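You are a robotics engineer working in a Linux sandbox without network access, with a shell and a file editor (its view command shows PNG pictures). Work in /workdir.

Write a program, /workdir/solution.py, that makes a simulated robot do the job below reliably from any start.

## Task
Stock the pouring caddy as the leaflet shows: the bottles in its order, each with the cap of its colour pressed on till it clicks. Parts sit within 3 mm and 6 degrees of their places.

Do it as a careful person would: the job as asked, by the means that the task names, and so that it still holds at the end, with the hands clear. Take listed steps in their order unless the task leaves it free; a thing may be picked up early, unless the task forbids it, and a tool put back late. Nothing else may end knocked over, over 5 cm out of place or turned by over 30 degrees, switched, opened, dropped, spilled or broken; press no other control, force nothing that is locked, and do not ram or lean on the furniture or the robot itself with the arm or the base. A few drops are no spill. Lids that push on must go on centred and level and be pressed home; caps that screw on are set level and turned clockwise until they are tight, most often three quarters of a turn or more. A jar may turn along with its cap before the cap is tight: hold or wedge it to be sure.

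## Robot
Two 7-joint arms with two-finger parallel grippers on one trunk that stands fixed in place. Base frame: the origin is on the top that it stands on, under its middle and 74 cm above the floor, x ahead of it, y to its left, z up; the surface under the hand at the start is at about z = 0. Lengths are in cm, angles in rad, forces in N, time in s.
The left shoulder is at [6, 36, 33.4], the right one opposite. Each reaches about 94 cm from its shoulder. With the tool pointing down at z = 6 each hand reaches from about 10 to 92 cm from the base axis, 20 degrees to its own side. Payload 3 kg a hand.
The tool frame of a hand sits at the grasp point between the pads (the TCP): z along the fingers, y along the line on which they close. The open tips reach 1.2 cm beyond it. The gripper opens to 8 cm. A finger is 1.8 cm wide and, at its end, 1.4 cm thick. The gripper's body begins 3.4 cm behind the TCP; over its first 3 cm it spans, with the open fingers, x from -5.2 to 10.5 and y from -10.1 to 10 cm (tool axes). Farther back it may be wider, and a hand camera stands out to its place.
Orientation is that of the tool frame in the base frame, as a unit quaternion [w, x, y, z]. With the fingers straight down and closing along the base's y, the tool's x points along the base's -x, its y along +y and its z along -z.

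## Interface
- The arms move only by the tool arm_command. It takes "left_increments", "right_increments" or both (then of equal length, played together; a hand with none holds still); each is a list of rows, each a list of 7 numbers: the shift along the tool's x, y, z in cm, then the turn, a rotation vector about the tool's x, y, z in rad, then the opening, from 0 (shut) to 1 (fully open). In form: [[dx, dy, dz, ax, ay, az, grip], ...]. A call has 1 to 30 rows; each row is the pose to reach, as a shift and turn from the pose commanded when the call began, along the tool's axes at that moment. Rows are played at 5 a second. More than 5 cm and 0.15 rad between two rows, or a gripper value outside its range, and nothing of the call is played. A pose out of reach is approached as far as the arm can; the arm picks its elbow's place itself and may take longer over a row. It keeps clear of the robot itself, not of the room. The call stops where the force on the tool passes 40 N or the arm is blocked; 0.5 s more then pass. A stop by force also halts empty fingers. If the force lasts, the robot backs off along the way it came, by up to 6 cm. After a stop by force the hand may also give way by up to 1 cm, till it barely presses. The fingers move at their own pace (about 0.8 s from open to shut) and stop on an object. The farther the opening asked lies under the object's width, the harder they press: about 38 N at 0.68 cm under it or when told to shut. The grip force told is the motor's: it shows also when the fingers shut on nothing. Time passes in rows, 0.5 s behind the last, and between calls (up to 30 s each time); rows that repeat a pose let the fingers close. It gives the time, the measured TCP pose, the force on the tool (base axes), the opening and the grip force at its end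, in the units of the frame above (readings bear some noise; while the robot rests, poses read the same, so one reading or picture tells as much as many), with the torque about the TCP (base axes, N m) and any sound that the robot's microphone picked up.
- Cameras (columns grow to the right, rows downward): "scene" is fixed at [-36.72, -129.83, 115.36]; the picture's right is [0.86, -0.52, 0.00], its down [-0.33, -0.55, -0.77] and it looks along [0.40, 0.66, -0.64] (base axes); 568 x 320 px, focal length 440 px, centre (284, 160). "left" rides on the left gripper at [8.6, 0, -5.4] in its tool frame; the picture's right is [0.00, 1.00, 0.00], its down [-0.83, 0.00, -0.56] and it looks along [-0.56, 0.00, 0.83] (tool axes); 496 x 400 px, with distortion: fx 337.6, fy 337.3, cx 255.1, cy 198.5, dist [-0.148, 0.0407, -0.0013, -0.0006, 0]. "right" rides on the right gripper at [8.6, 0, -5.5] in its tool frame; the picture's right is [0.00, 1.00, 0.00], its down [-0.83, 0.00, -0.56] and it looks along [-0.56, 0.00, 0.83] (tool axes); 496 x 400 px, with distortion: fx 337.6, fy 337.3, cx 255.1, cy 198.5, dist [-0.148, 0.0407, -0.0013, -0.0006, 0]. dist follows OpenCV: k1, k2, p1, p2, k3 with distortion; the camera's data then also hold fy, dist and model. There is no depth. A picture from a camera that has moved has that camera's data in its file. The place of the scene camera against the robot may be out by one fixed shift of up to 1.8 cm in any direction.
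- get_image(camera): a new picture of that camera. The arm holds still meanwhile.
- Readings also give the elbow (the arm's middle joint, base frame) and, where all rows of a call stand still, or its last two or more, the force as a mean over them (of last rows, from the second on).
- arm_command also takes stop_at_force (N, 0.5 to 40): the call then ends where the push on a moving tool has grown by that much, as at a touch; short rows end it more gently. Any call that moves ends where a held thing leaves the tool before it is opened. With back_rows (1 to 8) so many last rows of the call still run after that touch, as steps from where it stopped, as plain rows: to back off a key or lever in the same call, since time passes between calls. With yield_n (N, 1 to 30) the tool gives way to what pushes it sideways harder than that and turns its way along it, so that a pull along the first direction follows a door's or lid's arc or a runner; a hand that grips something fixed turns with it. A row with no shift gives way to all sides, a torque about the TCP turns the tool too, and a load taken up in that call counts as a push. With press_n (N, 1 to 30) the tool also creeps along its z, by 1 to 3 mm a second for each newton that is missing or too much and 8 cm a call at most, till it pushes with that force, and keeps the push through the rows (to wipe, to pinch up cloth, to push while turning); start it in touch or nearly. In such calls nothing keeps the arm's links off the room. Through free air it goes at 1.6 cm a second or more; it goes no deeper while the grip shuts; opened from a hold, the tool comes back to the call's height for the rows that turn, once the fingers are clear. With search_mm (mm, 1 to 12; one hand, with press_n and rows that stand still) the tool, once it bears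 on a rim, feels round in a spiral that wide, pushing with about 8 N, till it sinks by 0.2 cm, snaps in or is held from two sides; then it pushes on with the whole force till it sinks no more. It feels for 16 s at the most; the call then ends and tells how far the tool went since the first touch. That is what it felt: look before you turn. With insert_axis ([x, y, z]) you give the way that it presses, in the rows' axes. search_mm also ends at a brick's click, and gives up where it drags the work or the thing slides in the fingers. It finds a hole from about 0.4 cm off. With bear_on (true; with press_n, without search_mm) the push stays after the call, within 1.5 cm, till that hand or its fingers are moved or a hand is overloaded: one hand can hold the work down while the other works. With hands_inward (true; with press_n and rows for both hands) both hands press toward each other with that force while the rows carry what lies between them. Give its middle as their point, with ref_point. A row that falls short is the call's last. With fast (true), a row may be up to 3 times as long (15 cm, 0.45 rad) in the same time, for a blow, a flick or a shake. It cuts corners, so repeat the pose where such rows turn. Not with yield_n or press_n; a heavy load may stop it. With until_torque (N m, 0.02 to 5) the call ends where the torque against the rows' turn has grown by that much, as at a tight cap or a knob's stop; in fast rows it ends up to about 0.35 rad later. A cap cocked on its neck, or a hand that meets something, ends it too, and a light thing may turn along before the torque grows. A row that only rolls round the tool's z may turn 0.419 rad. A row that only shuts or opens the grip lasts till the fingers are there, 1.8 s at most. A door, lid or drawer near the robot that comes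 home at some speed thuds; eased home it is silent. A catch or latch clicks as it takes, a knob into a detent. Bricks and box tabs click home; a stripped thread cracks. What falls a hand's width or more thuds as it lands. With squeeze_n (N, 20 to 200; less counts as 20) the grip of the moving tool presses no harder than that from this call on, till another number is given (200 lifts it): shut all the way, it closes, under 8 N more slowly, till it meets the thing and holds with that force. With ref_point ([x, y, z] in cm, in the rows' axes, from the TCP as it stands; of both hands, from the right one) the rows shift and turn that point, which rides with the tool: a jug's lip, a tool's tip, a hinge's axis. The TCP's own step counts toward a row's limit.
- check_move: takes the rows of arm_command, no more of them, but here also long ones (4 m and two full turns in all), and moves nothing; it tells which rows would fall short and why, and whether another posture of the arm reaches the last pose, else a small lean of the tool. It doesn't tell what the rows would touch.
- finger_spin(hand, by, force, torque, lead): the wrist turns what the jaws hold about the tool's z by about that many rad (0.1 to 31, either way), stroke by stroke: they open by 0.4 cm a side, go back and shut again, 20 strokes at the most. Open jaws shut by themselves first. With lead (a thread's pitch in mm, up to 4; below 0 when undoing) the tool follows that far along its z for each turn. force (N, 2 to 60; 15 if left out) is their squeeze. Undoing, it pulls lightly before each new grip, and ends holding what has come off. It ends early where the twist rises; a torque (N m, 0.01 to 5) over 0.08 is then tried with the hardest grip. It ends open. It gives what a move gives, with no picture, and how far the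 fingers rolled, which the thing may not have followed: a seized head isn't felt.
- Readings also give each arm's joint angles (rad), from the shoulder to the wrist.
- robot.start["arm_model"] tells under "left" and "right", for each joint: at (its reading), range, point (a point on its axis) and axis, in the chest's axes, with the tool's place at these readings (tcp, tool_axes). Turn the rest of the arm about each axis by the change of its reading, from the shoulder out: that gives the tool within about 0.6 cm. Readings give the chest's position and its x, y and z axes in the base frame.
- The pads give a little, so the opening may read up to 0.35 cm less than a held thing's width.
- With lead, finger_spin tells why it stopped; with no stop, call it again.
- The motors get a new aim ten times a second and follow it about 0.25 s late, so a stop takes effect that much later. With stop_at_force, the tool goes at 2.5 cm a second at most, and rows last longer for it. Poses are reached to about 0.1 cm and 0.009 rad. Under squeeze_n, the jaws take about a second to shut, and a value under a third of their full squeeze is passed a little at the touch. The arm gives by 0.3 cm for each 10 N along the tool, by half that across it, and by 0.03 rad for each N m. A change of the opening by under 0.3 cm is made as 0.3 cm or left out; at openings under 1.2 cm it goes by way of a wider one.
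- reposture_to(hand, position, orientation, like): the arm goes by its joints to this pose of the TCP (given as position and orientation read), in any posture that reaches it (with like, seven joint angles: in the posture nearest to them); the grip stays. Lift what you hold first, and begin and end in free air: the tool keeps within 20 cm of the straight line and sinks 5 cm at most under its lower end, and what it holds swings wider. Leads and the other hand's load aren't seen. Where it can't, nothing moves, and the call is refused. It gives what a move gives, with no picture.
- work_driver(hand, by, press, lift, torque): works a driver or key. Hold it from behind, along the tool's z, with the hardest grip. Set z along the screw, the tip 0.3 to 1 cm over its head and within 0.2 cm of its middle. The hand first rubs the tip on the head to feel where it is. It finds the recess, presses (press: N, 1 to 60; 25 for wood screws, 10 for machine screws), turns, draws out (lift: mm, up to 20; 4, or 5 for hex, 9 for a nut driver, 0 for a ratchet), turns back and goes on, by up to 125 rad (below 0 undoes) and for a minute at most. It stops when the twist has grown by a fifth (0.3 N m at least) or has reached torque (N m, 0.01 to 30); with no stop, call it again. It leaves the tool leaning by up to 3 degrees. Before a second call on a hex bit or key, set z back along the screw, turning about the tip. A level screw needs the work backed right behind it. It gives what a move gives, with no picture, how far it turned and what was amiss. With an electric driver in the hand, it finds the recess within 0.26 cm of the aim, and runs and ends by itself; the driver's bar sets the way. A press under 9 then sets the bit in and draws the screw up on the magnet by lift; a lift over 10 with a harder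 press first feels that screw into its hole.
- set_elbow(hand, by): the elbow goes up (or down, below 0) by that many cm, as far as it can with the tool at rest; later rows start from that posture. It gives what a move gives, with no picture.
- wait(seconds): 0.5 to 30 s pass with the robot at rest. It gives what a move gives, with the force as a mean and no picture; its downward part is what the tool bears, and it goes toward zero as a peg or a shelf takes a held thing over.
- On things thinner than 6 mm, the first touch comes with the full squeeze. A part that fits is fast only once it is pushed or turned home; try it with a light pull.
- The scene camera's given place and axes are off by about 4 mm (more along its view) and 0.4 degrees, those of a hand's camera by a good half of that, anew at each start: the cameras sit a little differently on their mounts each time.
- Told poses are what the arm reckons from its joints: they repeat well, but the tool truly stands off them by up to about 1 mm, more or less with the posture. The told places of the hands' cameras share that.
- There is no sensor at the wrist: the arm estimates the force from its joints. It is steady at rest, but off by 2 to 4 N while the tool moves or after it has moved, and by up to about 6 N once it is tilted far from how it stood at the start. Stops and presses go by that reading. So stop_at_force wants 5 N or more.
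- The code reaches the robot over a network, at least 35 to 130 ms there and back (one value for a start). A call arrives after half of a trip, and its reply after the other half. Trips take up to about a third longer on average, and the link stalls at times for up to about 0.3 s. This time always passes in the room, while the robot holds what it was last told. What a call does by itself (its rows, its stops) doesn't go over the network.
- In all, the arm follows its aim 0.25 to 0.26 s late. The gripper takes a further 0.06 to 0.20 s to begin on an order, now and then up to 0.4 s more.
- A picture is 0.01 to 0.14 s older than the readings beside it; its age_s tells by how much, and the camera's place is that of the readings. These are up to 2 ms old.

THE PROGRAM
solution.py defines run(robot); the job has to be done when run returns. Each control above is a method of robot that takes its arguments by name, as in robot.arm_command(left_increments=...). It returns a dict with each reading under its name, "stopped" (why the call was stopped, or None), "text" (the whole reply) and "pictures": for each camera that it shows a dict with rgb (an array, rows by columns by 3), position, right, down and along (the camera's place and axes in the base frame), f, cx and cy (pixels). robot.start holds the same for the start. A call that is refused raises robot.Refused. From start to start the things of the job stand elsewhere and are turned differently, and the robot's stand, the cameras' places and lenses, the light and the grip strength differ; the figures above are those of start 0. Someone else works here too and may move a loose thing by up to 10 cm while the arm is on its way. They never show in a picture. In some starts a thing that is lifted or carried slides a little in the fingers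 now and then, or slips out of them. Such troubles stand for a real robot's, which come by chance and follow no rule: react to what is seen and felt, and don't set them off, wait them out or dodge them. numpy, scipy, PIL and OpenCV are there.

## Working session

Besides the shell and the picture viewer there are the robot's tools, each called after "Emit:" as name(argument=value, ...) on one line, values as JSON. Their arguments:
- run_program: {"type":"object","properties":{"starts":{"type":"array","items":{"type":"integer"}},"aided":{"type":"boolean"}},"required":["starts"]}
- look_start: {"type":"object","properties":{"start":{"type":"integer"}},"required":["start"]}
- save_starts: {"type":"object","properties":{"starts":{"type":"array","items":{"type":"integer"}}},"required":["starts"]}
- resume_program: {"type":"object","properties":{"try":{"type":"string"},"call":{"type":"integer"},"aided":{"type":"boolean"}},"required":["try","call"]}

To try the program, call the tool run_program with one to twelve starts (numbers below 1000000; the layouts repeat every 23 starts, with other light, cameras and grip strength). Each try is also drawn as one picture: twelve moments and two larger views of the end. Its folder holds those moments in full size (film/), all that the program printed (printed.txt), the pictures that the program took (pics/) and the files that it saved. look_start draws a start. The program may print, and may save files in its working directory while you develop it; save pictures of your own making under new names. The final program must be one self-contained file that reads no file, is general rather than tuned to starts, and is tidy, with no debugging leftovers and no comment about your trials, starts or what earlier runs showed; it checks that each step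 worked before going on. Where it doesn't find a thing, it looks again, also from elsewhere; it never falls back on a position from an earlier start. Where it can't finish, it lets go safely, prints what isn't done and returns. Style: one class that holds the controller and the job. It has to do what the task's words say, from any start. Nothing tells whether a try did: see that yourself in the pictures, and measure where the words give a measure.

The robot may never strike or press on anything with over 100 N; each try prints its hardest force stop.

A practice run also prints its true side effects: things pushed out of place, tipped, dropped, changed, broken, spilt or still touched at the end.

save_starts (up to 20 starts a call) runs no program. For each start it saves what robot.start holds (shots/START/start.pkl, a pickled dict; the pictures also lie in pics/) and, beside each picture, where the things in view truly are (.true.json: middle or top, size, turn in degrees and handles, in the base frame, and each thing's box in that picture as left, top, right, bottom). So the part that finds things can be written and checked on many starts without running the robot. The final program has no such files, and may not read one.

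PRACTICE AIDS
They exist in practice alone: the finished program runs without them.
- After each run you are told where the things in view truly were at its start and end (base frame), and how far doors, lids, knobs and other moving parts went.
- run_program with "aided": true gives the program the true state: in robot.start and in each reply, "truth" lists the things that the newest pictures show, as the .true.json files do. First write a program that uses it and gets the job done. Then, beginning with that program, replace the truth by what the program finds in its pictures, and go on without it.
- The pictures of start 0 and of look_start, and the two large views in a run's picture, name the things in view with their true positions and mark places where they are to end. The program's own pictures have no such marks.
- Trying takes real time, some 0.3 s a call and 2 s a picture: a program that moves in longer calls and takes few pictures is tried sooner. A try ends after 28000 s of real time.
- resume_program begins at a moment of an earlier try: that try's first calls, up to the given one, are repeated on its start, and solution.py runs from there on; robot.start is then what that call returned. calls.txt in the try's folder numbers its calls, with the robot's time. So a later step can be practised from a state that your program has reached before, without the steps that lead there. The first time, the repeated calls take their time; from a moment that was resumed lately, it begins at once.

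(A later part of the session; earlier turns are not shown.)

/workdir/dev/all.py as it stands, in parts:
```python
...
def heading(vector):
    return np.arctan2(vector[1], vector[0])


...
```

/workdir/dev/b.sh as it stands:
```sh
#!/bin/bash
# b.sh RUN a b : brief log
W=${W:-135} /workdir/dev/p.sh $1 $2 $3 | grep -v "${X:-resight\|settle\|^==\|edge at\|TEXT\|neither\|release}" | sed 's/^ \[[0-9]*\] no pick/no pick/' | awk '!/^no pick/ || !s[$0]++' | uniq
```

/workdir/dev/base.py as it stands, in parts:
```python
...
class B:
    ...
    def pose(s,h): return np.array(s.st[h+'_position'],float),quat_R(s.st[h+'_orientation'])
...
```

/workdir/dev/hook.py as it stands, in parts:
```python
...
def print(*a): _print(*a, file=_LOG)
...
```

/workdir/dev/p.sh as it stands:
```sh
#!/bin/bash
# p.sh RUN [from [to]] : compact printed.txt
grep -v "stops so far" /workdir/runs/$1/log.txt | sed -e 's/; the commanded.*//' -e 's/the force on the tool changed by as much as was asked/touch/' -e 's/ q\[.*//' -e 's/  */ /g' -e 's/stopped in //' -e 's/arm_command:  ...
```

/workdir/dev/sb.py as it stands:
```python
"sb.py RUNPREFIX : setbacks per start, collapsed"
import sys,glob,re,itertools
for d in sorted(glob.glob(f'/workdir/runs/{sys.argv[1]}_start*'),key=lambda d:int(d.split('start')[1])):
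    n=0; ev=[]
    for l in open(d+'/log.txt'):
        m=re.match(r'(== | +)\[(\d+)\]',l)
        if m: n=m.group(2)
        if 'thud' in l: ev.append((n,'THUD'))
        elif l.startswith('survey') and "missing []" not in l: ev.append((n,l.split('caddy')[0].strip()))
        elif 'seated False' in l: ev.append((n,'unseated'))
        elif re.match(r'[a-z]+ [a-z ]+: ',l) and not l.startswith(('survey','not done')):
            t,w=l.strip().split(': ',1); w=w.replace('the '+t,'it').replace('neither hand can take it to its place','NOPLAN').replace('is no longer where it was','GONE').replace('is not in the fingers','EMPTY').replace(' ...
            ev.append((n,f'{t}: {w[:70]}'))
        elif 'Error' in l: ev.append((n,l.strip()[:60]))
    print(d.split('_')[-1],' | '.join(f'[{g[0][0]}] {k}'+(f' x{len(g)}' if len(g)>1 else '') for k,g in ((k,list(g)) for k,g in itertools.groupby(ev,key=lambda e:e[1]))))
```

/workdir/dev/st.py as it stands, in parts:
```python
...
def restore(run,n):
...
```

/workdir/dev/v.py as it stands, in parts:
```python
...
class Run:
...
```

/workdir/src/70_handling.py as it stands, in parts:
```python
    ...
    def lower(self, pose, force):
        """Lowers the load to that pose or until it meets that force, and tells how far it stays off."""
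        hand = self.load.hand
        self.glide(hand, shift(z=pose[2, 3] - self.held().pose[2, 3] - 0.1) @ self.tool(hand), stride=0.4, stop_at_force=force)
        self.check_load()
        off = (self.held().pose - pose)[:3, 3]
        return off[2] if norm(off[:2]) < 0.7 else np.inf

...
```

```bash
cd /workdir; python3 dev/sb.py 029 | cut -c1-1500 | grep "start68\|start79"; echo; dev/b.sh 029_start68 1330 1640 | cut -c1-170 | head -150
```

```text
start68 [283] red cap: it EMPTY | [319] red cap: neither hand can get at it x11 | [596] yellow cap: the right arm cannot get out of the way | [613] yellow cap: no free way for the left arm | [790] blue cap: it EMPTY | [819] THUD | [819] blue cap: stopped (left hand): the held thing left the tool | [833] blue cap: neither hand can get at it x3 | [887] blue cap: row 3 (left hand): the force on the tool changed by as much as was ask | [918] blue cap: row 4 (left hand): the force on the tool changed by as much as was ask | [1053] teal divider: it GONE x2 | [1143] black canvas: no free way for the left arm x7 | [1236] pink strainer: no free way for the left arm x4 | [1249] pink strainer: it EMPTY | [1293] pink strainer: no free way for the left arm | [1367] birch stirrer: it EMPTY | [1451] birch stirrer: it has shifted | [1458] birch stirrer: it EMPTY x3 | [1570] birch stirrer: it GONE | [1601] birch stirrer: row 7 (left hand): the force on the tool passed its limit at 55 N (the | [1609] birch stirrer: row 6 (left hand): the force on the tool passed its limit at 40 N (the | [1617] birch stirrer: row 4 (left hand): the force on the tool passed its limit at 60 N (the | [1624] birch stirrer: row 4 (left hand): the force on the tool passed its limit at 44 N (the | [1632] birch stirrer: row 6 (left hand): the force on the tool passed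 its limit at 40 N (the | [1645] birch stirrer: row 4 (left hand): the force on the tool changed by as much as was ask | [1669] birch stirrer: stopped (rig
start79 [418] orange cap: it EMPTY | [460] orange cap: it does not go in x10

 [1331] put seat [27.52 50.61 1.6 ] cost 11.6
 [1334] REFUSED reposture_to it found no way there; nothing moved
 [1343] aim [0.39 0.4 0.5 ] gap 3.73 dgrip [-0. -0. 0.] [0.08 -0.1 -0.03] dhost [-0.02 -0.02 -0. ] sky measuring cup err [-0.12 0.03 -0
 [1346] aim [0.42 0.52 0.64] gap 3.73 dgrip [-0.36 -0.01 0.09] [0.08 2.98 -0.02] dhost [-0.02 -0.02 0. ] sky measuring cup err [0.14 -0
 [1357] seated sky measuring cup True [0.76 0.74 0.21] [0.01 0.1 0.01 -0.17 -0.42 -0. ] sky measuring cup err [0.01 -0.05 0. ] tilt 0
 [1357] pick birch stirrer [46.69 45.46 6.25] left lean 40 w1.8 cost 6.4
birch stirrer: the birch stirrer is not in the fingers
 [1383] locate birch stirrer [0.22 0.25] False cpu 7
 [1395] locate birch stirrer [0.19 0.26] False cpu 10
 [1404] locate birch stirrer [0.17 0.22] False cpu 12
 [1415] REFUSED reposture_to it found no way there; nothing moved
 [1423] locate birch stirrer [0.2 0.22] False cpu 11
 [1438] locate birch stirrer [0.08 0.28] False cpu 8
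 [1448] locate birch stirrer [0.19 0.36] [42.38 58.21 3.35] lean 115 level False base None birch stirrer err [-4.02 11.01 -2.95] tilt 0
 [1448] pick birch stirrer [42.38 58.21 3.35] left lean 10 w1.8 cost 6.8
birch stirrer: the birch stirrer has shifted
 [1451] pick birch stirrer [42.73 57.76 3.34] left lean 10 w1.8 cost 7.2
birch stirrer: the birch stirrer is not in the fingers
 [1472] locate birch stirrer [0.26 0.29] False cpu 7
 [1483] locate birch stirrer [0.19 0.23] False cpu 11
 [1493] locate birch stirrer [0.21 0.21] False cpu 11
 [1509] locate birch stirrer [0.26 0.29] False cpu 10
 [1525] locate birch stirrer [0.06 0.31] [37.43 59.07 3.35] lean 90 level True base None birch stirrer err [-8.97 11.87 -2.95] tilt 0 c
 [1525] pick birch stirrer [37.43 59.07 3.35] left lean 45 w1.8 cost 10.4
birch stirrer: the birch stirrer is not in the fingers
 [1547] locate birch stirrer [0.31 0.2 ] [47.29 45.56 6.25] lean 1 level False base wood rack birch stirrer err [0.89 -1.64 -0.05] tilt
 [1547] pick birch stirrer [47.29 45.56 6.25] left lean 40 w1.8 cost 8.5
birch stirrer: the birch stirrer is not in the fingers
 [1567] locate birch stirrer [0.14 0.33] [48.92 49.86 5.09] lean 110 level False base None birch stirrer err [2.62 2.46 -1.21] tilt 2 c
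no pick for birch stirrer [48.92 49.86 5.09]
 [1567] drag birch stirrer [48.92 49.86 5.09] left lean 1 pull [0.98 7.89 0. ] from [48.89 49.88 7.79]
birch stirrer: the birch stirrer is no longer where it was
 [1579] locate birch stirrer [0.19 0.25] False cpu 7
 [1588] locate birch stirrer [0.2 0.21] False cpu 12
 [1597] locate birch stirrer [0.19 0.31] [46.84 52.06 2.99] lean 90 level False base None birch stirrer err [0.54 4.66 -3.31] tilt 2 cp
no pick for birch stirrer [46.84 52.06 2.99]
 [1597] drag birch stirrer [46.84 52.06 2.99] left lean 0 pull [3.96 5.23 0. ] from [46.83 52.07 4.79]
 [1601] STOP row 7 (left hand): the force on the tool passed its limit at 55 N (the readings are from after the stop)
birch stirrer: row 7 (left hand): the force on the tool passed its limit at 55 N (the readings are from after the stop)
 [1604] pick birch stirrer [46.65 52.03 2.65] left lean 30 w1.8 cost 9.8
 [1609] STOP row 6 (left hand): the force on the tool passed its limit at 40 N (the readings are from after the stop)
birch stirrer: row 6 (left hand): the force on the tool passed its limit at 40 N (the readings are from after the stop)
 [1611] pick birch stirrer [46.69 52.02 2.65] left lean 30 w1.8 cost 10.9
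 [1617] STOP row 4 (left hand): the force on the tool passed its limit at 60 N (the readings are from after the stop)
birch stirrer: row 4 (left hand): the force on the tool passed its limit at 60 N (the readings are from after the stop)
 [1619] pick birch stirrer [46.71 52.02 2.65] left lean 30 w1.8 cost 10.6
 [1624] STOP row 4 (left hand): the force on the tool passed its limit at 44 N (the readings are from after the stop)
birch stirrer: row 4 (left hand): the force on the tool passed its limit at 44 N (the readings are from after the stop)
 [1626] pick birch stirrer [46.71 51.96 2.65] left lean 30 w1.8 cost 10.9
 [1632] STOP row 6 (left hand): the force on the tool passed its limit at 40 N (the readings are from after the stop)
birch stirrer: row 6 (left hand): the force on the tool passed its limit at 40 N (the readings are from after the stop)
 [1634] pick birch stirrer [46.7 52.02 2.65] left lean 30 w1.8 cost 9.8
```

```bash
cd /workdir; cat dev/q.py | head -30; python3 dev/q.py 029_start68 1357:1370 | cut -c1-330; cat dev/v.py | head -20; sed -n '/\[1357\] pick/,/\[1383\]/p' runs/029_start68/log.txt | cut -c1-260 | head -30
```

```text
"q.py RUN a:b : per-call joints, tcp and text"
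from v import *
R=Run(sys.argv[1]); a,b=map(int,sys.argv[2].split(':'))
for n in range(a,b+1):
    nm,kw,r=R.log[n-R.first]
    if nm in('get_image','wait'): continue
    h=[x for x in HANDS if x+'_increments' in kw or kw.get('hand')==x][0]; rows=kw.get(h+'_increments',[])
    if isinstance(r,str): print(n,h[0],'REFUSED',np.array(kw.get('like',0))); continue
    extra=[l[:150] for l in r['text'].split('\n') if not l.startswith(('left_','right_','clock','chest','stops so'))]
    print(n,h[0],nm[:4],len(rows) or np.array(kw['like']),np.array(r[h+'_position']).round(1),np.array(r[h+'_joint angles']),*extra)
1358 l repo [-2.3   0.45  1.82  2.54  1.69  0.03 -2.68] [48.6 61.2 23.5] [-2.3   0.46  1.82  2.54  1.67  0.03 -2.66]
1359 l repo [-2.04  0.19  1.67  2.19  1.19  0.52 -2.24] [64.3 56.9 37.3] [-2.02  0.24  1.66  2.19  1.13  0.48 -2.21]
1360 l repo [-1.62 -0.03  1.19  2.38  1.08  0.83 -2.27] [56.5 50.4 25.6] [-1.54 -0.03  1.11  2.38  1.09  0.82 -2.27]
1361 l repo [-1.2  -0.25  0.72  2.56  0.98  1.14 -2.3 ] [46.6 45.5 24.3] [-1.2  -0.25  0.72  2.57  0.99  1.14 -2.31]
1364 l arm_ 7 [46.6 45.5 14. ] [-1.17  0.09  0.74  2.59  0.98  0.8  -2.43] left joints allow a turn about the tool's z of: [1.222, -4.363]
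1367 l arm_ 5 [46.9 45.5 11.1] [-1.14  0.21  0.72  2.57  0.96  0.7  -2.45] left joints allow a turn about the tool's z of: [2.618, -4.538]
1368 l arm_ 1 [46.9 45.5 11.1] [-1.14  0.21  0.72  2.57  0.96  0.7  -2.45] left joints allow a turn about the tool's z of: [2.618, -4.538]
1369 l arm_ 1 [46.9 45.5 11.1] [-1.14  0.21  0.72  2.57  0.96  0.7  -2.45] left joints allow a turn about the tool's z of: [2.618, -4.538]
1370 l arm_ 12 [46.7 45.5 24.3] [-1.19 -0.24  0.71  2.56  0.97  1.13 -2.29] left joints allow a turn about the tool's z of: [1.396, -4.538]
"v.py RUN a:b|i,j cols scale [crop=x0,y0,x1,y1] [draw] : montage of a run's pictures -> pics/m.png"
from lib import *
import os
class Run:
    def __init__(s,name):
        s.dir=sorted(glob.glob(f'/workdir/runs/{name}'))[-1]; d=pickle.load(open(s.dir+'/rec.pkl','rb')); s.log,s.first,s.notes,s.states=d['log'],d['first'],dict(d['notes']),d['states']
        s.files=sorted((f for f in glob.glob(s.dir+'/pics/*.png') if not os.path.basename(f).startswith('000')),key=lambda f:int(os.path.basename(f).split('_')[0]))
        s.shots=[i+s.first for i,(n,k,r) in enumerate(s.log) if n=='get_image']; s.files=s.files[-len(s.shots):]
    def reading(s,n):
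        rd={}
        for nm,k,r in s.log[:n-s.first+1]:
            if isinstance(r,dict): rd.update(r)
        return rd
    def world(s,n):
        st=s.notes[n]; c=CaddyStocker(type('R',(),dict(start=s.reading(n))))
        for t,(p,b) in zip(c.things,st['things']): t.pose,t.base=p,None if b is None else c.things[b]
        c.mount,c.wood=st['mount'],st['wood']; c.load=st['load'] and Load(c.things[st['load'][0]],st['load'][1],Grip(*st['load'][2]))
        for h in HANDS: c.opening[h]=float(c.read(h,'finger_gap'))
        return c
    def picture(s,n):
  [1357] pick birch stirrer [46.69 45.46  6.25] left lean 40 w1.8 cost 6.4 q[-1.2  -0.25  0.72  2.56  0.98  1.14 -2.3 ] cpu 0.9
  [1366] resight birch stirrer 0.32 d [ 0.13 -0.   -0.04 -0.09  0.51 -0.01]
  [1367] settle x0 miss [-0.01  0.02 -0.01] rot [-0.09  0.4   0.11] birch stirrer err [ 0.45 -1.66 -0.09] tilt 0
birch stirrer: the birch stirrer is not in the fingers
== [1371] t=2676 real=3070 birch stirrer
  [1383] resight birch stirrer 0.16 d [-0.17  0.02  0.   -3.41 -1.24  0.04]
```

```bash
cd /workdir; export OMP_NUM_THREADS=1 OPENBLAS_NUM_THREADS=1; grep -n "stirrer" runs/029_start68/log.txt | head -20 | cut -c1-250; grep -n "^survey" runs/029_start68/log.txt | cut -c1-600; cd dev; python3 v.py 029_start68 1363,1366 2 1.4 draw
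```

```text
570:== [1357] t=2656 real=3058 birch stirrer
571:  [1357] pick birch stirrer [46.69 45.46  6.25] left lean 40 w1.8 cost 6.4 q[-1.2  -0.25  0.72  2.56  0.98  1.14 -2.3 ] cpu 0.9
572:  [1366] resight birch stirrer 0.32 d [ 0.13 -0.   -0.04 -0.09  0.51 -0.01]
573:  [1367] settle x0 miss [-0.01  0.02 -0.01] rot [-0.09  0.4   0.11] birch stirrer err [ 0.45 -1.66 -0.09] tilt 0
574:birch stirrer: the birch stirrer is not in the fingers
575:== [1371] t=2676 real=3070 birch stirrer
576:  [1383] resight birch stirrer 0.16 d [-0.17  0.02  0.   -3.41 -1.24  0.04]
577:  [1383] locate birch stirrer [0.22 0.25] False  cpu 7
578:  [1395] resight birch stirrer 0.10 d [-0.01 -0.    0.   -0.55 -0.06 -0.04]
579:  [1395] locate birch stirrer [0.19 0.26] False  cpu 10
580:  [1404] resight birch stirrer 0.12 d [-0.01  0.01  0.01  0.05 -0.01  0.06]
581:  [1404] resight birch stirrer 0.15 d [ 0.09  0.01  0.   -0.58  0.19  0.01]
582:  [1404] resight birch stirrer 0.17 d [-0.03 -0.01 -0.02  3.17 -0.12 -0.13]
583:  [1404] locate birch stirrer [0.17 0.22] False  cpu 12
585:  [1423] resight birch stirrer 0.11 d [-0.03  0.    0.    0.03 -0.17 -0.  ]
586:  [1423] resight birch stirrer 0.14 d [ 0.04  0.01  0.01 -0.39  0.32 -0.  ]
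587:  [1423] locate birch stirrer [0.2  0.22] False  cpu 11
588:  [1438] resight birch stirrer 0.08 d [-0.02  0.01 -0.   -0.38 -0.08 -0.  ]
589:  [1438] resight birch stirrer 0.00 d [ 0.  0.  0.  0.  0. -0.]
590:  [1438] resight birch stirrer 0.00 d [ 0.  0.  0.  0.  0. -0.]
1:survey: missing [] caddy [31.05 47.    2.1 ]
```

View /workdir/pics/m.png

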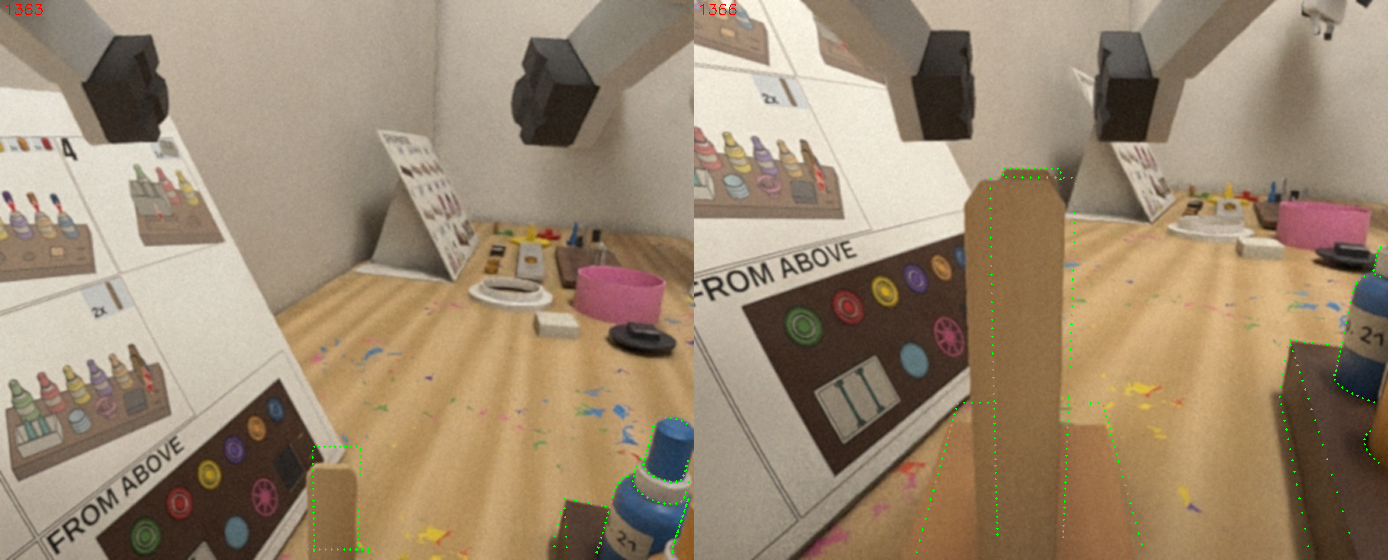

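```bash
cd /workdir; export OMP_NUM_THREADS=1 OPENBLAS_NUM_THREADS=1; sed -n 2,8p runs/029_start68/log.txt | cut -c1-400; X='^==\|TEXT' dev/b.sh 029_start68 1046 1142 | cut -c1-200 | head -70; cat dev/st.py | head -40
```

```text
== [44] t=57 real=143 green bottle
  [44] pick green bottle [27.55 76.61  4.9 ] left lean 0 w2.26 cost 1.1 q[-0.   -0.2  -1.09  2.49 -0.26  0.76  0.68] cpu 0.3
  [48] resight green bottle 0.29 d [-0.07  0.02  0.    0.    0.    0.  ]
  [51] resight green bottle 0.21 d [-0.01  0.    0.    0.    0.    0.  ]
  [52] settle x0 miss [-0.04  0.01 -0.05] rot [-0.08 -0.08  0.08] green bottle err [-0.03  0.03  0.  ] tilt 0
  [54] put seat [35.25 60.5   1.1 ] cost 0.8 q[-0.11 -0.4  -0.63  2.73 -0.33  0.77  1.12]
  [58] aim [0.32 0.33 0.33] gap 2.21 dgrip [-0.01  0.   -0.02] [-0.14 -0.6  -0.  ] dhost [-0.1  -0.05  0.  ] green bottle err [-0.06 -0.02  0.05] tilt 0 brown caddy err [-0.05 -0.05  0.  ] tilt 0
 [1050] seated white split cup True [0.41 0.41 0.16] [-0. -0.06 0.01 0.25 -0.18 0.2 ] white split cup err [0.05 0.02 0. ] tilt 0
 [1050] pick teal divider [44.7 55.65 3.8 ] left lean 12 w0.3 cost 4.2
 [1053] resight teal divider 0.00 d [0. 0. -0. -0.1 0. 0. ]
 [1053] resight teal divider 0.00 d [-0. 0.01 -0. -0.84 -0.01 0.02]
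teal divider: the teal divider is no longer where it was
 [1062] resight teal divider 0.02 d [0. -0. 0. 0.33 0.02 0. ]
 [1062] locate teal divider [0.02 0.46] [41.98 56.09 4.01] lean 3 level False base None teal divider err [-0.02 -0.11 0.21] tilt 0 cpu 
 [1062] pick teal divider [41.98 56.09 4.01] left lean 16 w0.3 cost 2.5
 [1065] resight teal divider 0.63 d [0. -0.06 -0.17 -0.39 -1.11 2.55]
 [1068] resight teal divider 0.72 d [-0.02 -0.08 -0.01 -1.74 0.12 -4.75]
 [1069] settle x0 miss [0.03 -0.01 0.05] rot [-0. -0.05 0.2 ] teal divider err [0.04 -0.06 0.03] tilt 0
 [1071] put seat [27.45 57.49 2.9 ] cost 6.2
 [1077] aim [0.69 0.75 0.77] gap 0.22 dgrip [-0. 0. 0.] [0.04 -0.08 -0.01] dhost [0.07 -0.01 0.01] teal divider err [0.05 0.05 0.08] ti
 [1080] aim [0.68 0.76 0.77] gap 0.22 dgrip [-0. 0. 0.] [-0.04 -0.06 0.01] dhost [0.01 -0.04 0.01] teal divider err [0.08 0.02 0.12] ti
 [1082] settle x0 miss [0.01 0.01 0.02] rot [-0.06 0.01 0.07] 
 [1083] edge at [-0.27 -0.02 -0.07] [-0.1 9.2 0.1] lag [0.01 -0.01 0.05] F [1. -0.1 1.1]
 [1084] edge at [0.22 0.07 -0.08] [-0.1 9.3 0.1] lag [0. 0.08 0.04] F [0.5 -0.2 1.5]
 [1085] edge at [-0.04 0.09 -0.86] [-0.2 0.1 0.1] lag [-0.03 0.1 0.06] F [2.6 1.09 0.8 ]
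 [1086] release at [-0.02 0.07 1.34] F [2. 0.4 1.7]
 [1091] seated teal divider True [0.69 0.34 0.12] [-0.04 -0.03 0.01 -0.27 -0.62 -0.27] teal divider err [0.07 -0.01 -0.1 ] tilt 0
 [1091] pick teal divider [44.65 49.95 3.8 ] left lean 18 w0.3 cost 4.5
 [1094] resight teal divider 0.01 d [0. -0. -0. 0.26 0.03 0.02]
 [1094] resight teal divider 0.01 d [0.04 -0. -0.01 0.41 0.26 0.12]
teal divider: the teal divider is no longer where it was
 [1105] resight teal divider 0.01 d [-0.01 -0. 0. 0.28 -0.03 0. ]
 [1105] resight teal divider 0.03 d [0.03 -0. 0. 0.16 0.17 -0. ]
 [1105] locate teal divider [0.03 0.45] [44.14 51.67 3.71] lean 2 level False base None teal divider err [-0.06 -0.03 -0.09] tilt 0 cpu
 [1105] pick teal divider [44.14 51.67 3.71] left lean 16 w0.3 cost 5.4
 [1109] resight teal divider 0.74 d [0.02 0.05 0.04 -0.12 0. -0.23]
 [1112] resight teal divider 0.75 d [-0.01 -0.11 0.08 -0.86 0.14 0.17]
 [1113] settle x0 miss [0.01 0.08 0. ] rot [0.18 0.32 0.22] teal divider err [-0.05 -0.04 0.03] tilt 0
 [1115] put seat [27.53 60.13 2.4 ] cost 6.3
 [1119] aim [0.68 0.73 0.74] gap 0.22 dgrip [-0. 0. -0.] [0.03 -0.17 -0.01] dhost [-0.11 -0.07 0.01] teal divider err [0.07 -0.01 0.05]
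 [1122] aim [0.65 0.73 0.74] gap 0.22 dgrip [-0. -0. 0.] [-0.03 -0.08 0. ] dhost [0.02 0.05 0.01] teal divider err [-0.02 -0.04 0.09] t
 [1124] settle x0 miss [0.02 0. -0.04] rot [-0.35 0. -0.01] 
 [1125] edge at [-0.32 -0.01 -0.06] [-0.4 9.3 0.3] lag [-0.03 -0. 0.01] F [1.1 -0.01 1.8 ]
 [1126] edge at [0.19 -0.02 -0.08] [-0.4 9.3 0.3] lag [-0.02 -0.01 -0.01] F [1.21 1.69 1.7 ]
 [1127] edge at [0.03 0.01 -0.96] [-0.2 -0.3 0.2] lag [0.06 0.02 -0.09] F [2.9 0.17 2.2 ]
 [1128] release at [0.06 0.01 0.94] F [3.7 -0.3 0.8]
 [1133] seated teal divider True [0.68 0.32 0.13] [-0.02 -0.03 0.01 -0.5 -0.28 -0.32] teal divider err [-0.07 -0. -0.1 ] tilt 0
 [1133] pick black canvas [30. 93.01 0.9 ] left lean 0 w5 cost 1.1
 [1137] resight black canvas 0.68 d [0. -0.03 0. 0. 0. 0.13]
 [1140] resight black canvas 0.64 d [0.01 0.01 0. 0. 0. 0.03]
 [1141] settle x0 miss [-0.1 -0.01 -0. ] rot [-0.17 -0.42 -0.29] black canvas err [-0. -0.01 0. ] tilt 0
"restore(RUN, n): controller as it was at the last step start <= n"
from v import *
import time
_runs={}
def restore(run,n):
    R=_runs.get(run) or _runs.setdefault(run,Run(run)); n=max(k for k in R.states if k<=n); st=R.states[n]
    c=CaddyStocker(type('R',(),dict(start=st['reading']))); T=c.things
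    for t,(pose,base) in zip(T,st['things']): t.pose,t.base=pose,None if base is None else T[base]
    c.mount,c.wood,c.opening=st['mount'],st['wood'],dict(st['opening'])
    c.done,c.last_seen={T[i] for i in st['done']},{T[i]:replace(T[i],pose=v if v.ndim>1 else shift(*v-T[i].shape.middle)) for i,v in st['last_seen'].items()}
    c.room_solids=[Solid(*s) for s in st['room']]; c.grid=table_grid(st['grid'][0],st['grid'][1]+CELL/2)
    c.free=np.unpackbits(st['free'])[:c.grid[...,0].size].reshape(c.grid.shape[:2]).astype(bool)
    c.pad_views={h:[Picture({**st['data'],'rgb':np.zeros((400,496,3),np.uint8)},'left',np.eye(4),CAMERA,[])]*5 for h in HANDS}
    return c
def show(r): return r and f"{r.hand} lean {np.degrees(lean(r.pose@r.grip.pose@DOWN)):.0f} w{r.grip.width} cost {r.cost:.1f} q{r.posture}"
def topview(c,path='/workdir/pics/m.png',S=7,marks=()):
    lo=c.grid[0,0,:2]; hi=c.grid[-1,-1,:2]; g=table_grid(lo,hi,1/S*2)
    im=cv2.resize(np.uint8(c.free*60+120),g.shape[1::-1],interpolation=0)[...,None].repeat(3,2)
    for z,col in ((0.8,(230,200,120)),(4.5,(200,120,60)),(8,(200,40,40)),(20,(60,0,90))):
        r=Solids(c.solids()+c.room_solids+TRUNK).room((g+z*UP).reshape(-1,1,3),np.zeros(1)).reshape(g.shape[:2]); im[r<0]=col
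    for m in marks: cv2.circle(im,tuple(np.int32((np.array(m[:2])-lo)[::-1]*S/2)),7,(0,255,0),1)
    im=cv2.resize(im[::-1,::-1],None,fx=1.6,fy=1.6); cv2.imwrite(path,im[...,::-1]); return im
```

```bash
cd /workdir/dev; export OMP_NUM_THREADS=1 OPENBLAS_NUM_THREADS=1; cat > /tmp/a.py <<'E'
from st import *
R=Run('029_start68')
last=None
for i,(nm,kw,r) in enumerate(R.log):
    if isinstance(r,dict) and 'truth' in r:
        for t in r['truth']:
            s=str(t)
            if 'rack' in s.lower() or 'stand' in s.lower():
                k={a:b for a,b in t.items() if a not in('box','handles')} if isinstance(t,dict) else t
                if str(k)!=last: print(i+R.first,k); last=str(k)
    if i+R.first>1400: break
for n in (44,1050,1357):
    c=restore('029_start68',n); print(n,c.rack.pose[:3,3],np.degrees(heading(c.rack.pose[:3,0])))
E
PYTHONPATH=. python3 /tmp/a.py | cut -c1-260 | head -30
```

```text
Traceback (most recent call last):
  File "/tmp/a.py", line 1, in <module>
    from st import *
  File "/workdir/dev/st.py", line 2, in <module>
    from v import *
  File "/workdir/dev/v.py", line 2, in <module>
    from lib import *
  File "/workdir/dev/lib.py", line 2, in <module>
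    from data import *
  File "/workdir/dev/data.py", line 2, in <module>
    from rec import *
  File "/workdir/dev/rec.py", line 1, in <module>
    import pickle,sys,numpy as np,cv2
ModuleNotFoundError: No module named 'cv2'
```

```bash
cd /workdir/dev; export OMP_NUM_THREADS=1 OPENBLAS_NUM_THREADS=1; PYTHONPATH=.:$PYTHONPATH python3 /tmp/a.py | cut -c1-260 | head -30
```

```text
44 [46.45 48.41  0.  ] -76.53666017984786
1050 [46.43 48.35 -0.  ] -76.65946266676751
1357 [45.74 47.78  0.  ] -67.81059110766934
```

```bash
cd /workdir/dev; export OMP_NUM_THREADS=1 OPENBLAS_NUM_THREADS=1; cat hook.py | head -80 | cut -c1-220; ls ../runs/029_start68 | head; python3 - <<'E'
from st import *
R=Run('029_start68')
print([ (nm, list(r)[:40]) for nm,kw,r in R.log[:3] if isinstance(r,dict)][-1])
E
```

```text
# ==== DEV HOOK (not in the final build)
import pickle as _pickle, time as _time, traceback as _tb, base64 as _b64, zlib as _zlib
np.set_printoptions(precision=2, suppress=True, linewidth=220)
_LOG = open("log.txt", "w", buffering=1) if __name__ != "__off__" else None
_print = print
def print(*a): _print(*a, file=_LOG)
_NAMES = {"caddy": "pouring caddy", "split cup": "split cup", "divider": "cup divider", "stirrer": "paint stirrer",
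          "measuring cup": "measuring cup", "strainer": "flower strainer", "canvas": "small black canvas"}


class _Recorder:
    def __init__(self, robot, first=0):
        self._r, self.log, self.n = robot, [], first
        self.Refused, self.start = robot.Refused, robot.start
        self.log.append(("start", {}, self.slim(robot.start)))
        self.truth = robot.start.get("truth")
        self.first = first

    @staticmethod
    def slim(r):
        r = dict(r)
        if r.get("pictures"):
            r["pictures"] = {c: {k: v for k, v in p.items() if k != "rgb"} for c, p in r["pictures"].items()}
        return r

    def __getattr__(self, name):
        def f(**kw):
            self.n += 1
            try:
                r = getattr(self._r, name)(**kw)
            except self._r.Refused as e:
                self.log.append((name, kw, str(e))); print(f"  [{self.n}] REFUSED", name, str(e)[:150])
                raise
            self.log.append((name, kw, self.slim(r)))
            if r.get("truth") is not None: self.truth = r["truth"]
            if r.get("stopped"): print(f"  [{self.n}] STOP {name}: {r['stopped'].split('; the commanded')[0].replace('the force on the tool changed by as much as was asked', 'touch')}")
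            if r.get("heard"): print(f"  [{self.n}] HEARD {r['heard']}")
            for line in (r.get("text") or "").split("\n"):
                if line and not line.startswith(("head pan", "clock", "left", "right", "chest", "stops so far", "heard")) and name != "get_image" and "stopped" not in line[:10].lower(): print(f"  [{self.n}] TEXT {line[:2
            return r
        return f


_clearest, _scores = clearest, []
def clearest(*s):
    _scores.append(np.array([x.score for x in s])); return _clearest(*s)


_openness, _open = openness, []
def openness(*a):
    _open.append(_openness(*a)); return _open[-1]


class _Dev(CaddyStocker):
    current = None
    notes, states, t0 = [], {}, _time.time()

    def say(self, *a):
        print(f"  [{self.robot.n}]", *a)

    def true_of(self, thing, near):
        name = _NAMES.get(thing.shape.name) or f"{thing.colour} {'paint bottle' if thing.shape is BOTTLE else 'spout cap'}"
        T = [t for t in self.robot.truth or [] if t["name"] == name]
        return min(T, key=lambda t: norm(np.array(t["centre"]) - near), default=None)

    def err(self, thing):
        if thing is None or thing.pose is None: return ""
        t = self.true_of(thing, thing.middle)
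        return f"{thing} err {thing.middle - t['centre']} tilt {t['tilt']}" if t else ""

    def plain(self):
        index = lambda t: None if t is None else self.things.index(t)
        return dict(things=[(t.pose, index(t.base)) for t in self.things], mount={h: m.copy() for h, m in self.mount.items()},
                    load=self.load and (index(self.load.thing), self.load.hand, tuple(self.load.grip)), wood=dict(self.wood))

    def picture(self, hand):
        p = super().picture(hand)
        self.notes.append((self.robot.n, self.plain()))
calls.txt
film
film.png
log.txt
pics
printed.txt
rec.pkl
solution.py
('arm_command', ['stopped', 'text', 'clock', 'left_position', 'left_orientation', 'left_wrist_force', 'left_torque', 'left_finger_gap', 'left_finger_force', 'left_joint angles', 'left_elbow', 'right_position', 'right_orientation', 'right_wrist_force', 'right_torque', 'right_finger_gap', 'right_finger_force', 'right_joint angles', 'right_elbow', "left joints allow a turn about the tool's z of", 'chest position', 'chest axes', 'truth', 'pictures'])
```

```bash
cd /workdir/dev; export OMP_NUM_THREADS=1 OPENBLAS_NUM_THREADS=1; cat > /tmp/a.py <<'E'
from st import *
R=Run('029_start68')
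last={}
for i,(nm,kw,r) in enumerate(R.log):
    if isinstance(r,dict) and r.get('truth'):
        for t in r['truth']:
            if 'stirrer' in t['name'] or 'divider' in t['name']:
                k=(t['name'],tuple(np.round(t['centre'],0)))
                if k not in last: last[k]=1; print(i+R.first,t['name'],t['centre'],t.get('turn'),t['tilt'])
    if i+R.first>1400: break
names=set(t['name'] for nm,kw,r in R.log if isinstance(r,dict) and r.get('truth') for t in r['truth']); print(names)
E
PYTHONPATH=.:$PYTHONPATH python3 /tmp/a.py | cut -c1-700 | head -30
```

```text
0 cup divider [44.6, 55.7, 3.8] None 0
0 paint stirrer [46.9, 46.1, 6.3] None 2
0 cup divider [45.8, 50.8, 3.8] None 0
0 paint stirrer [48.1, 41.3, 6.3] None 2
927 cup divider [42.0, 56.1, 3.8] None 0
927 paint stirrer [46.1, 47.0, 6.3] None 1
927 cup divider [44.0, 51.5, 3.8] None 1
927 paint stirrer [48.1, 42.0, 6.3] None 4
1071 cup divider [43.0, 57.0, 16.9] None 0
1072 cup divider [42.9, 59.5, 18.8] None 17
1073 cup divider [46.3, 62.7, 24.1] None 38
1074 cup divider [34.7, 62.2, 19.5] None 18
1075 cup divider [27.4, 57.4, 17.4] None 1
1078 cup divider [27.4, 57.5, 11.6] None 1
1081 cup divider [27.5, 57.4, 9.7] None 1
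1082 cup divider [27.7, 57.5, 9.9] None 11
1083 cup divider [27.7, 57.5, 9.2] None 11
1085 cup divider [27.5, 57.6, 8.5] None 1
1086 cup divider [27.5, 57.5, 6.0] None 1
1087 cup divider [27.4, 57.5, 4.8] None 0
1115 cup divider [45.8, 52.2, 16.8] None 0
1116 cup divider [35.3, 59.0, 22.3] None 4
1117 cup divider [27.6, 60.1, 16.9] None 2
1120 cup divider [27.4, 60.1, 11.1] None 2
1123 cup divider [27.4, 60.0, 9.8] None 2
1124 cup divider [27.7, 60.1, 10.0] None 11
1125 cup divider [27.6, 60.1, 9.3] None 11
1127 cup divider [27.4, 60.1, 8.4] None 1
1128 cup divider [27.4, 60.1, 5.6] None 1
1129 cup divider [27.5, 60.1, 4.8] None 0
```

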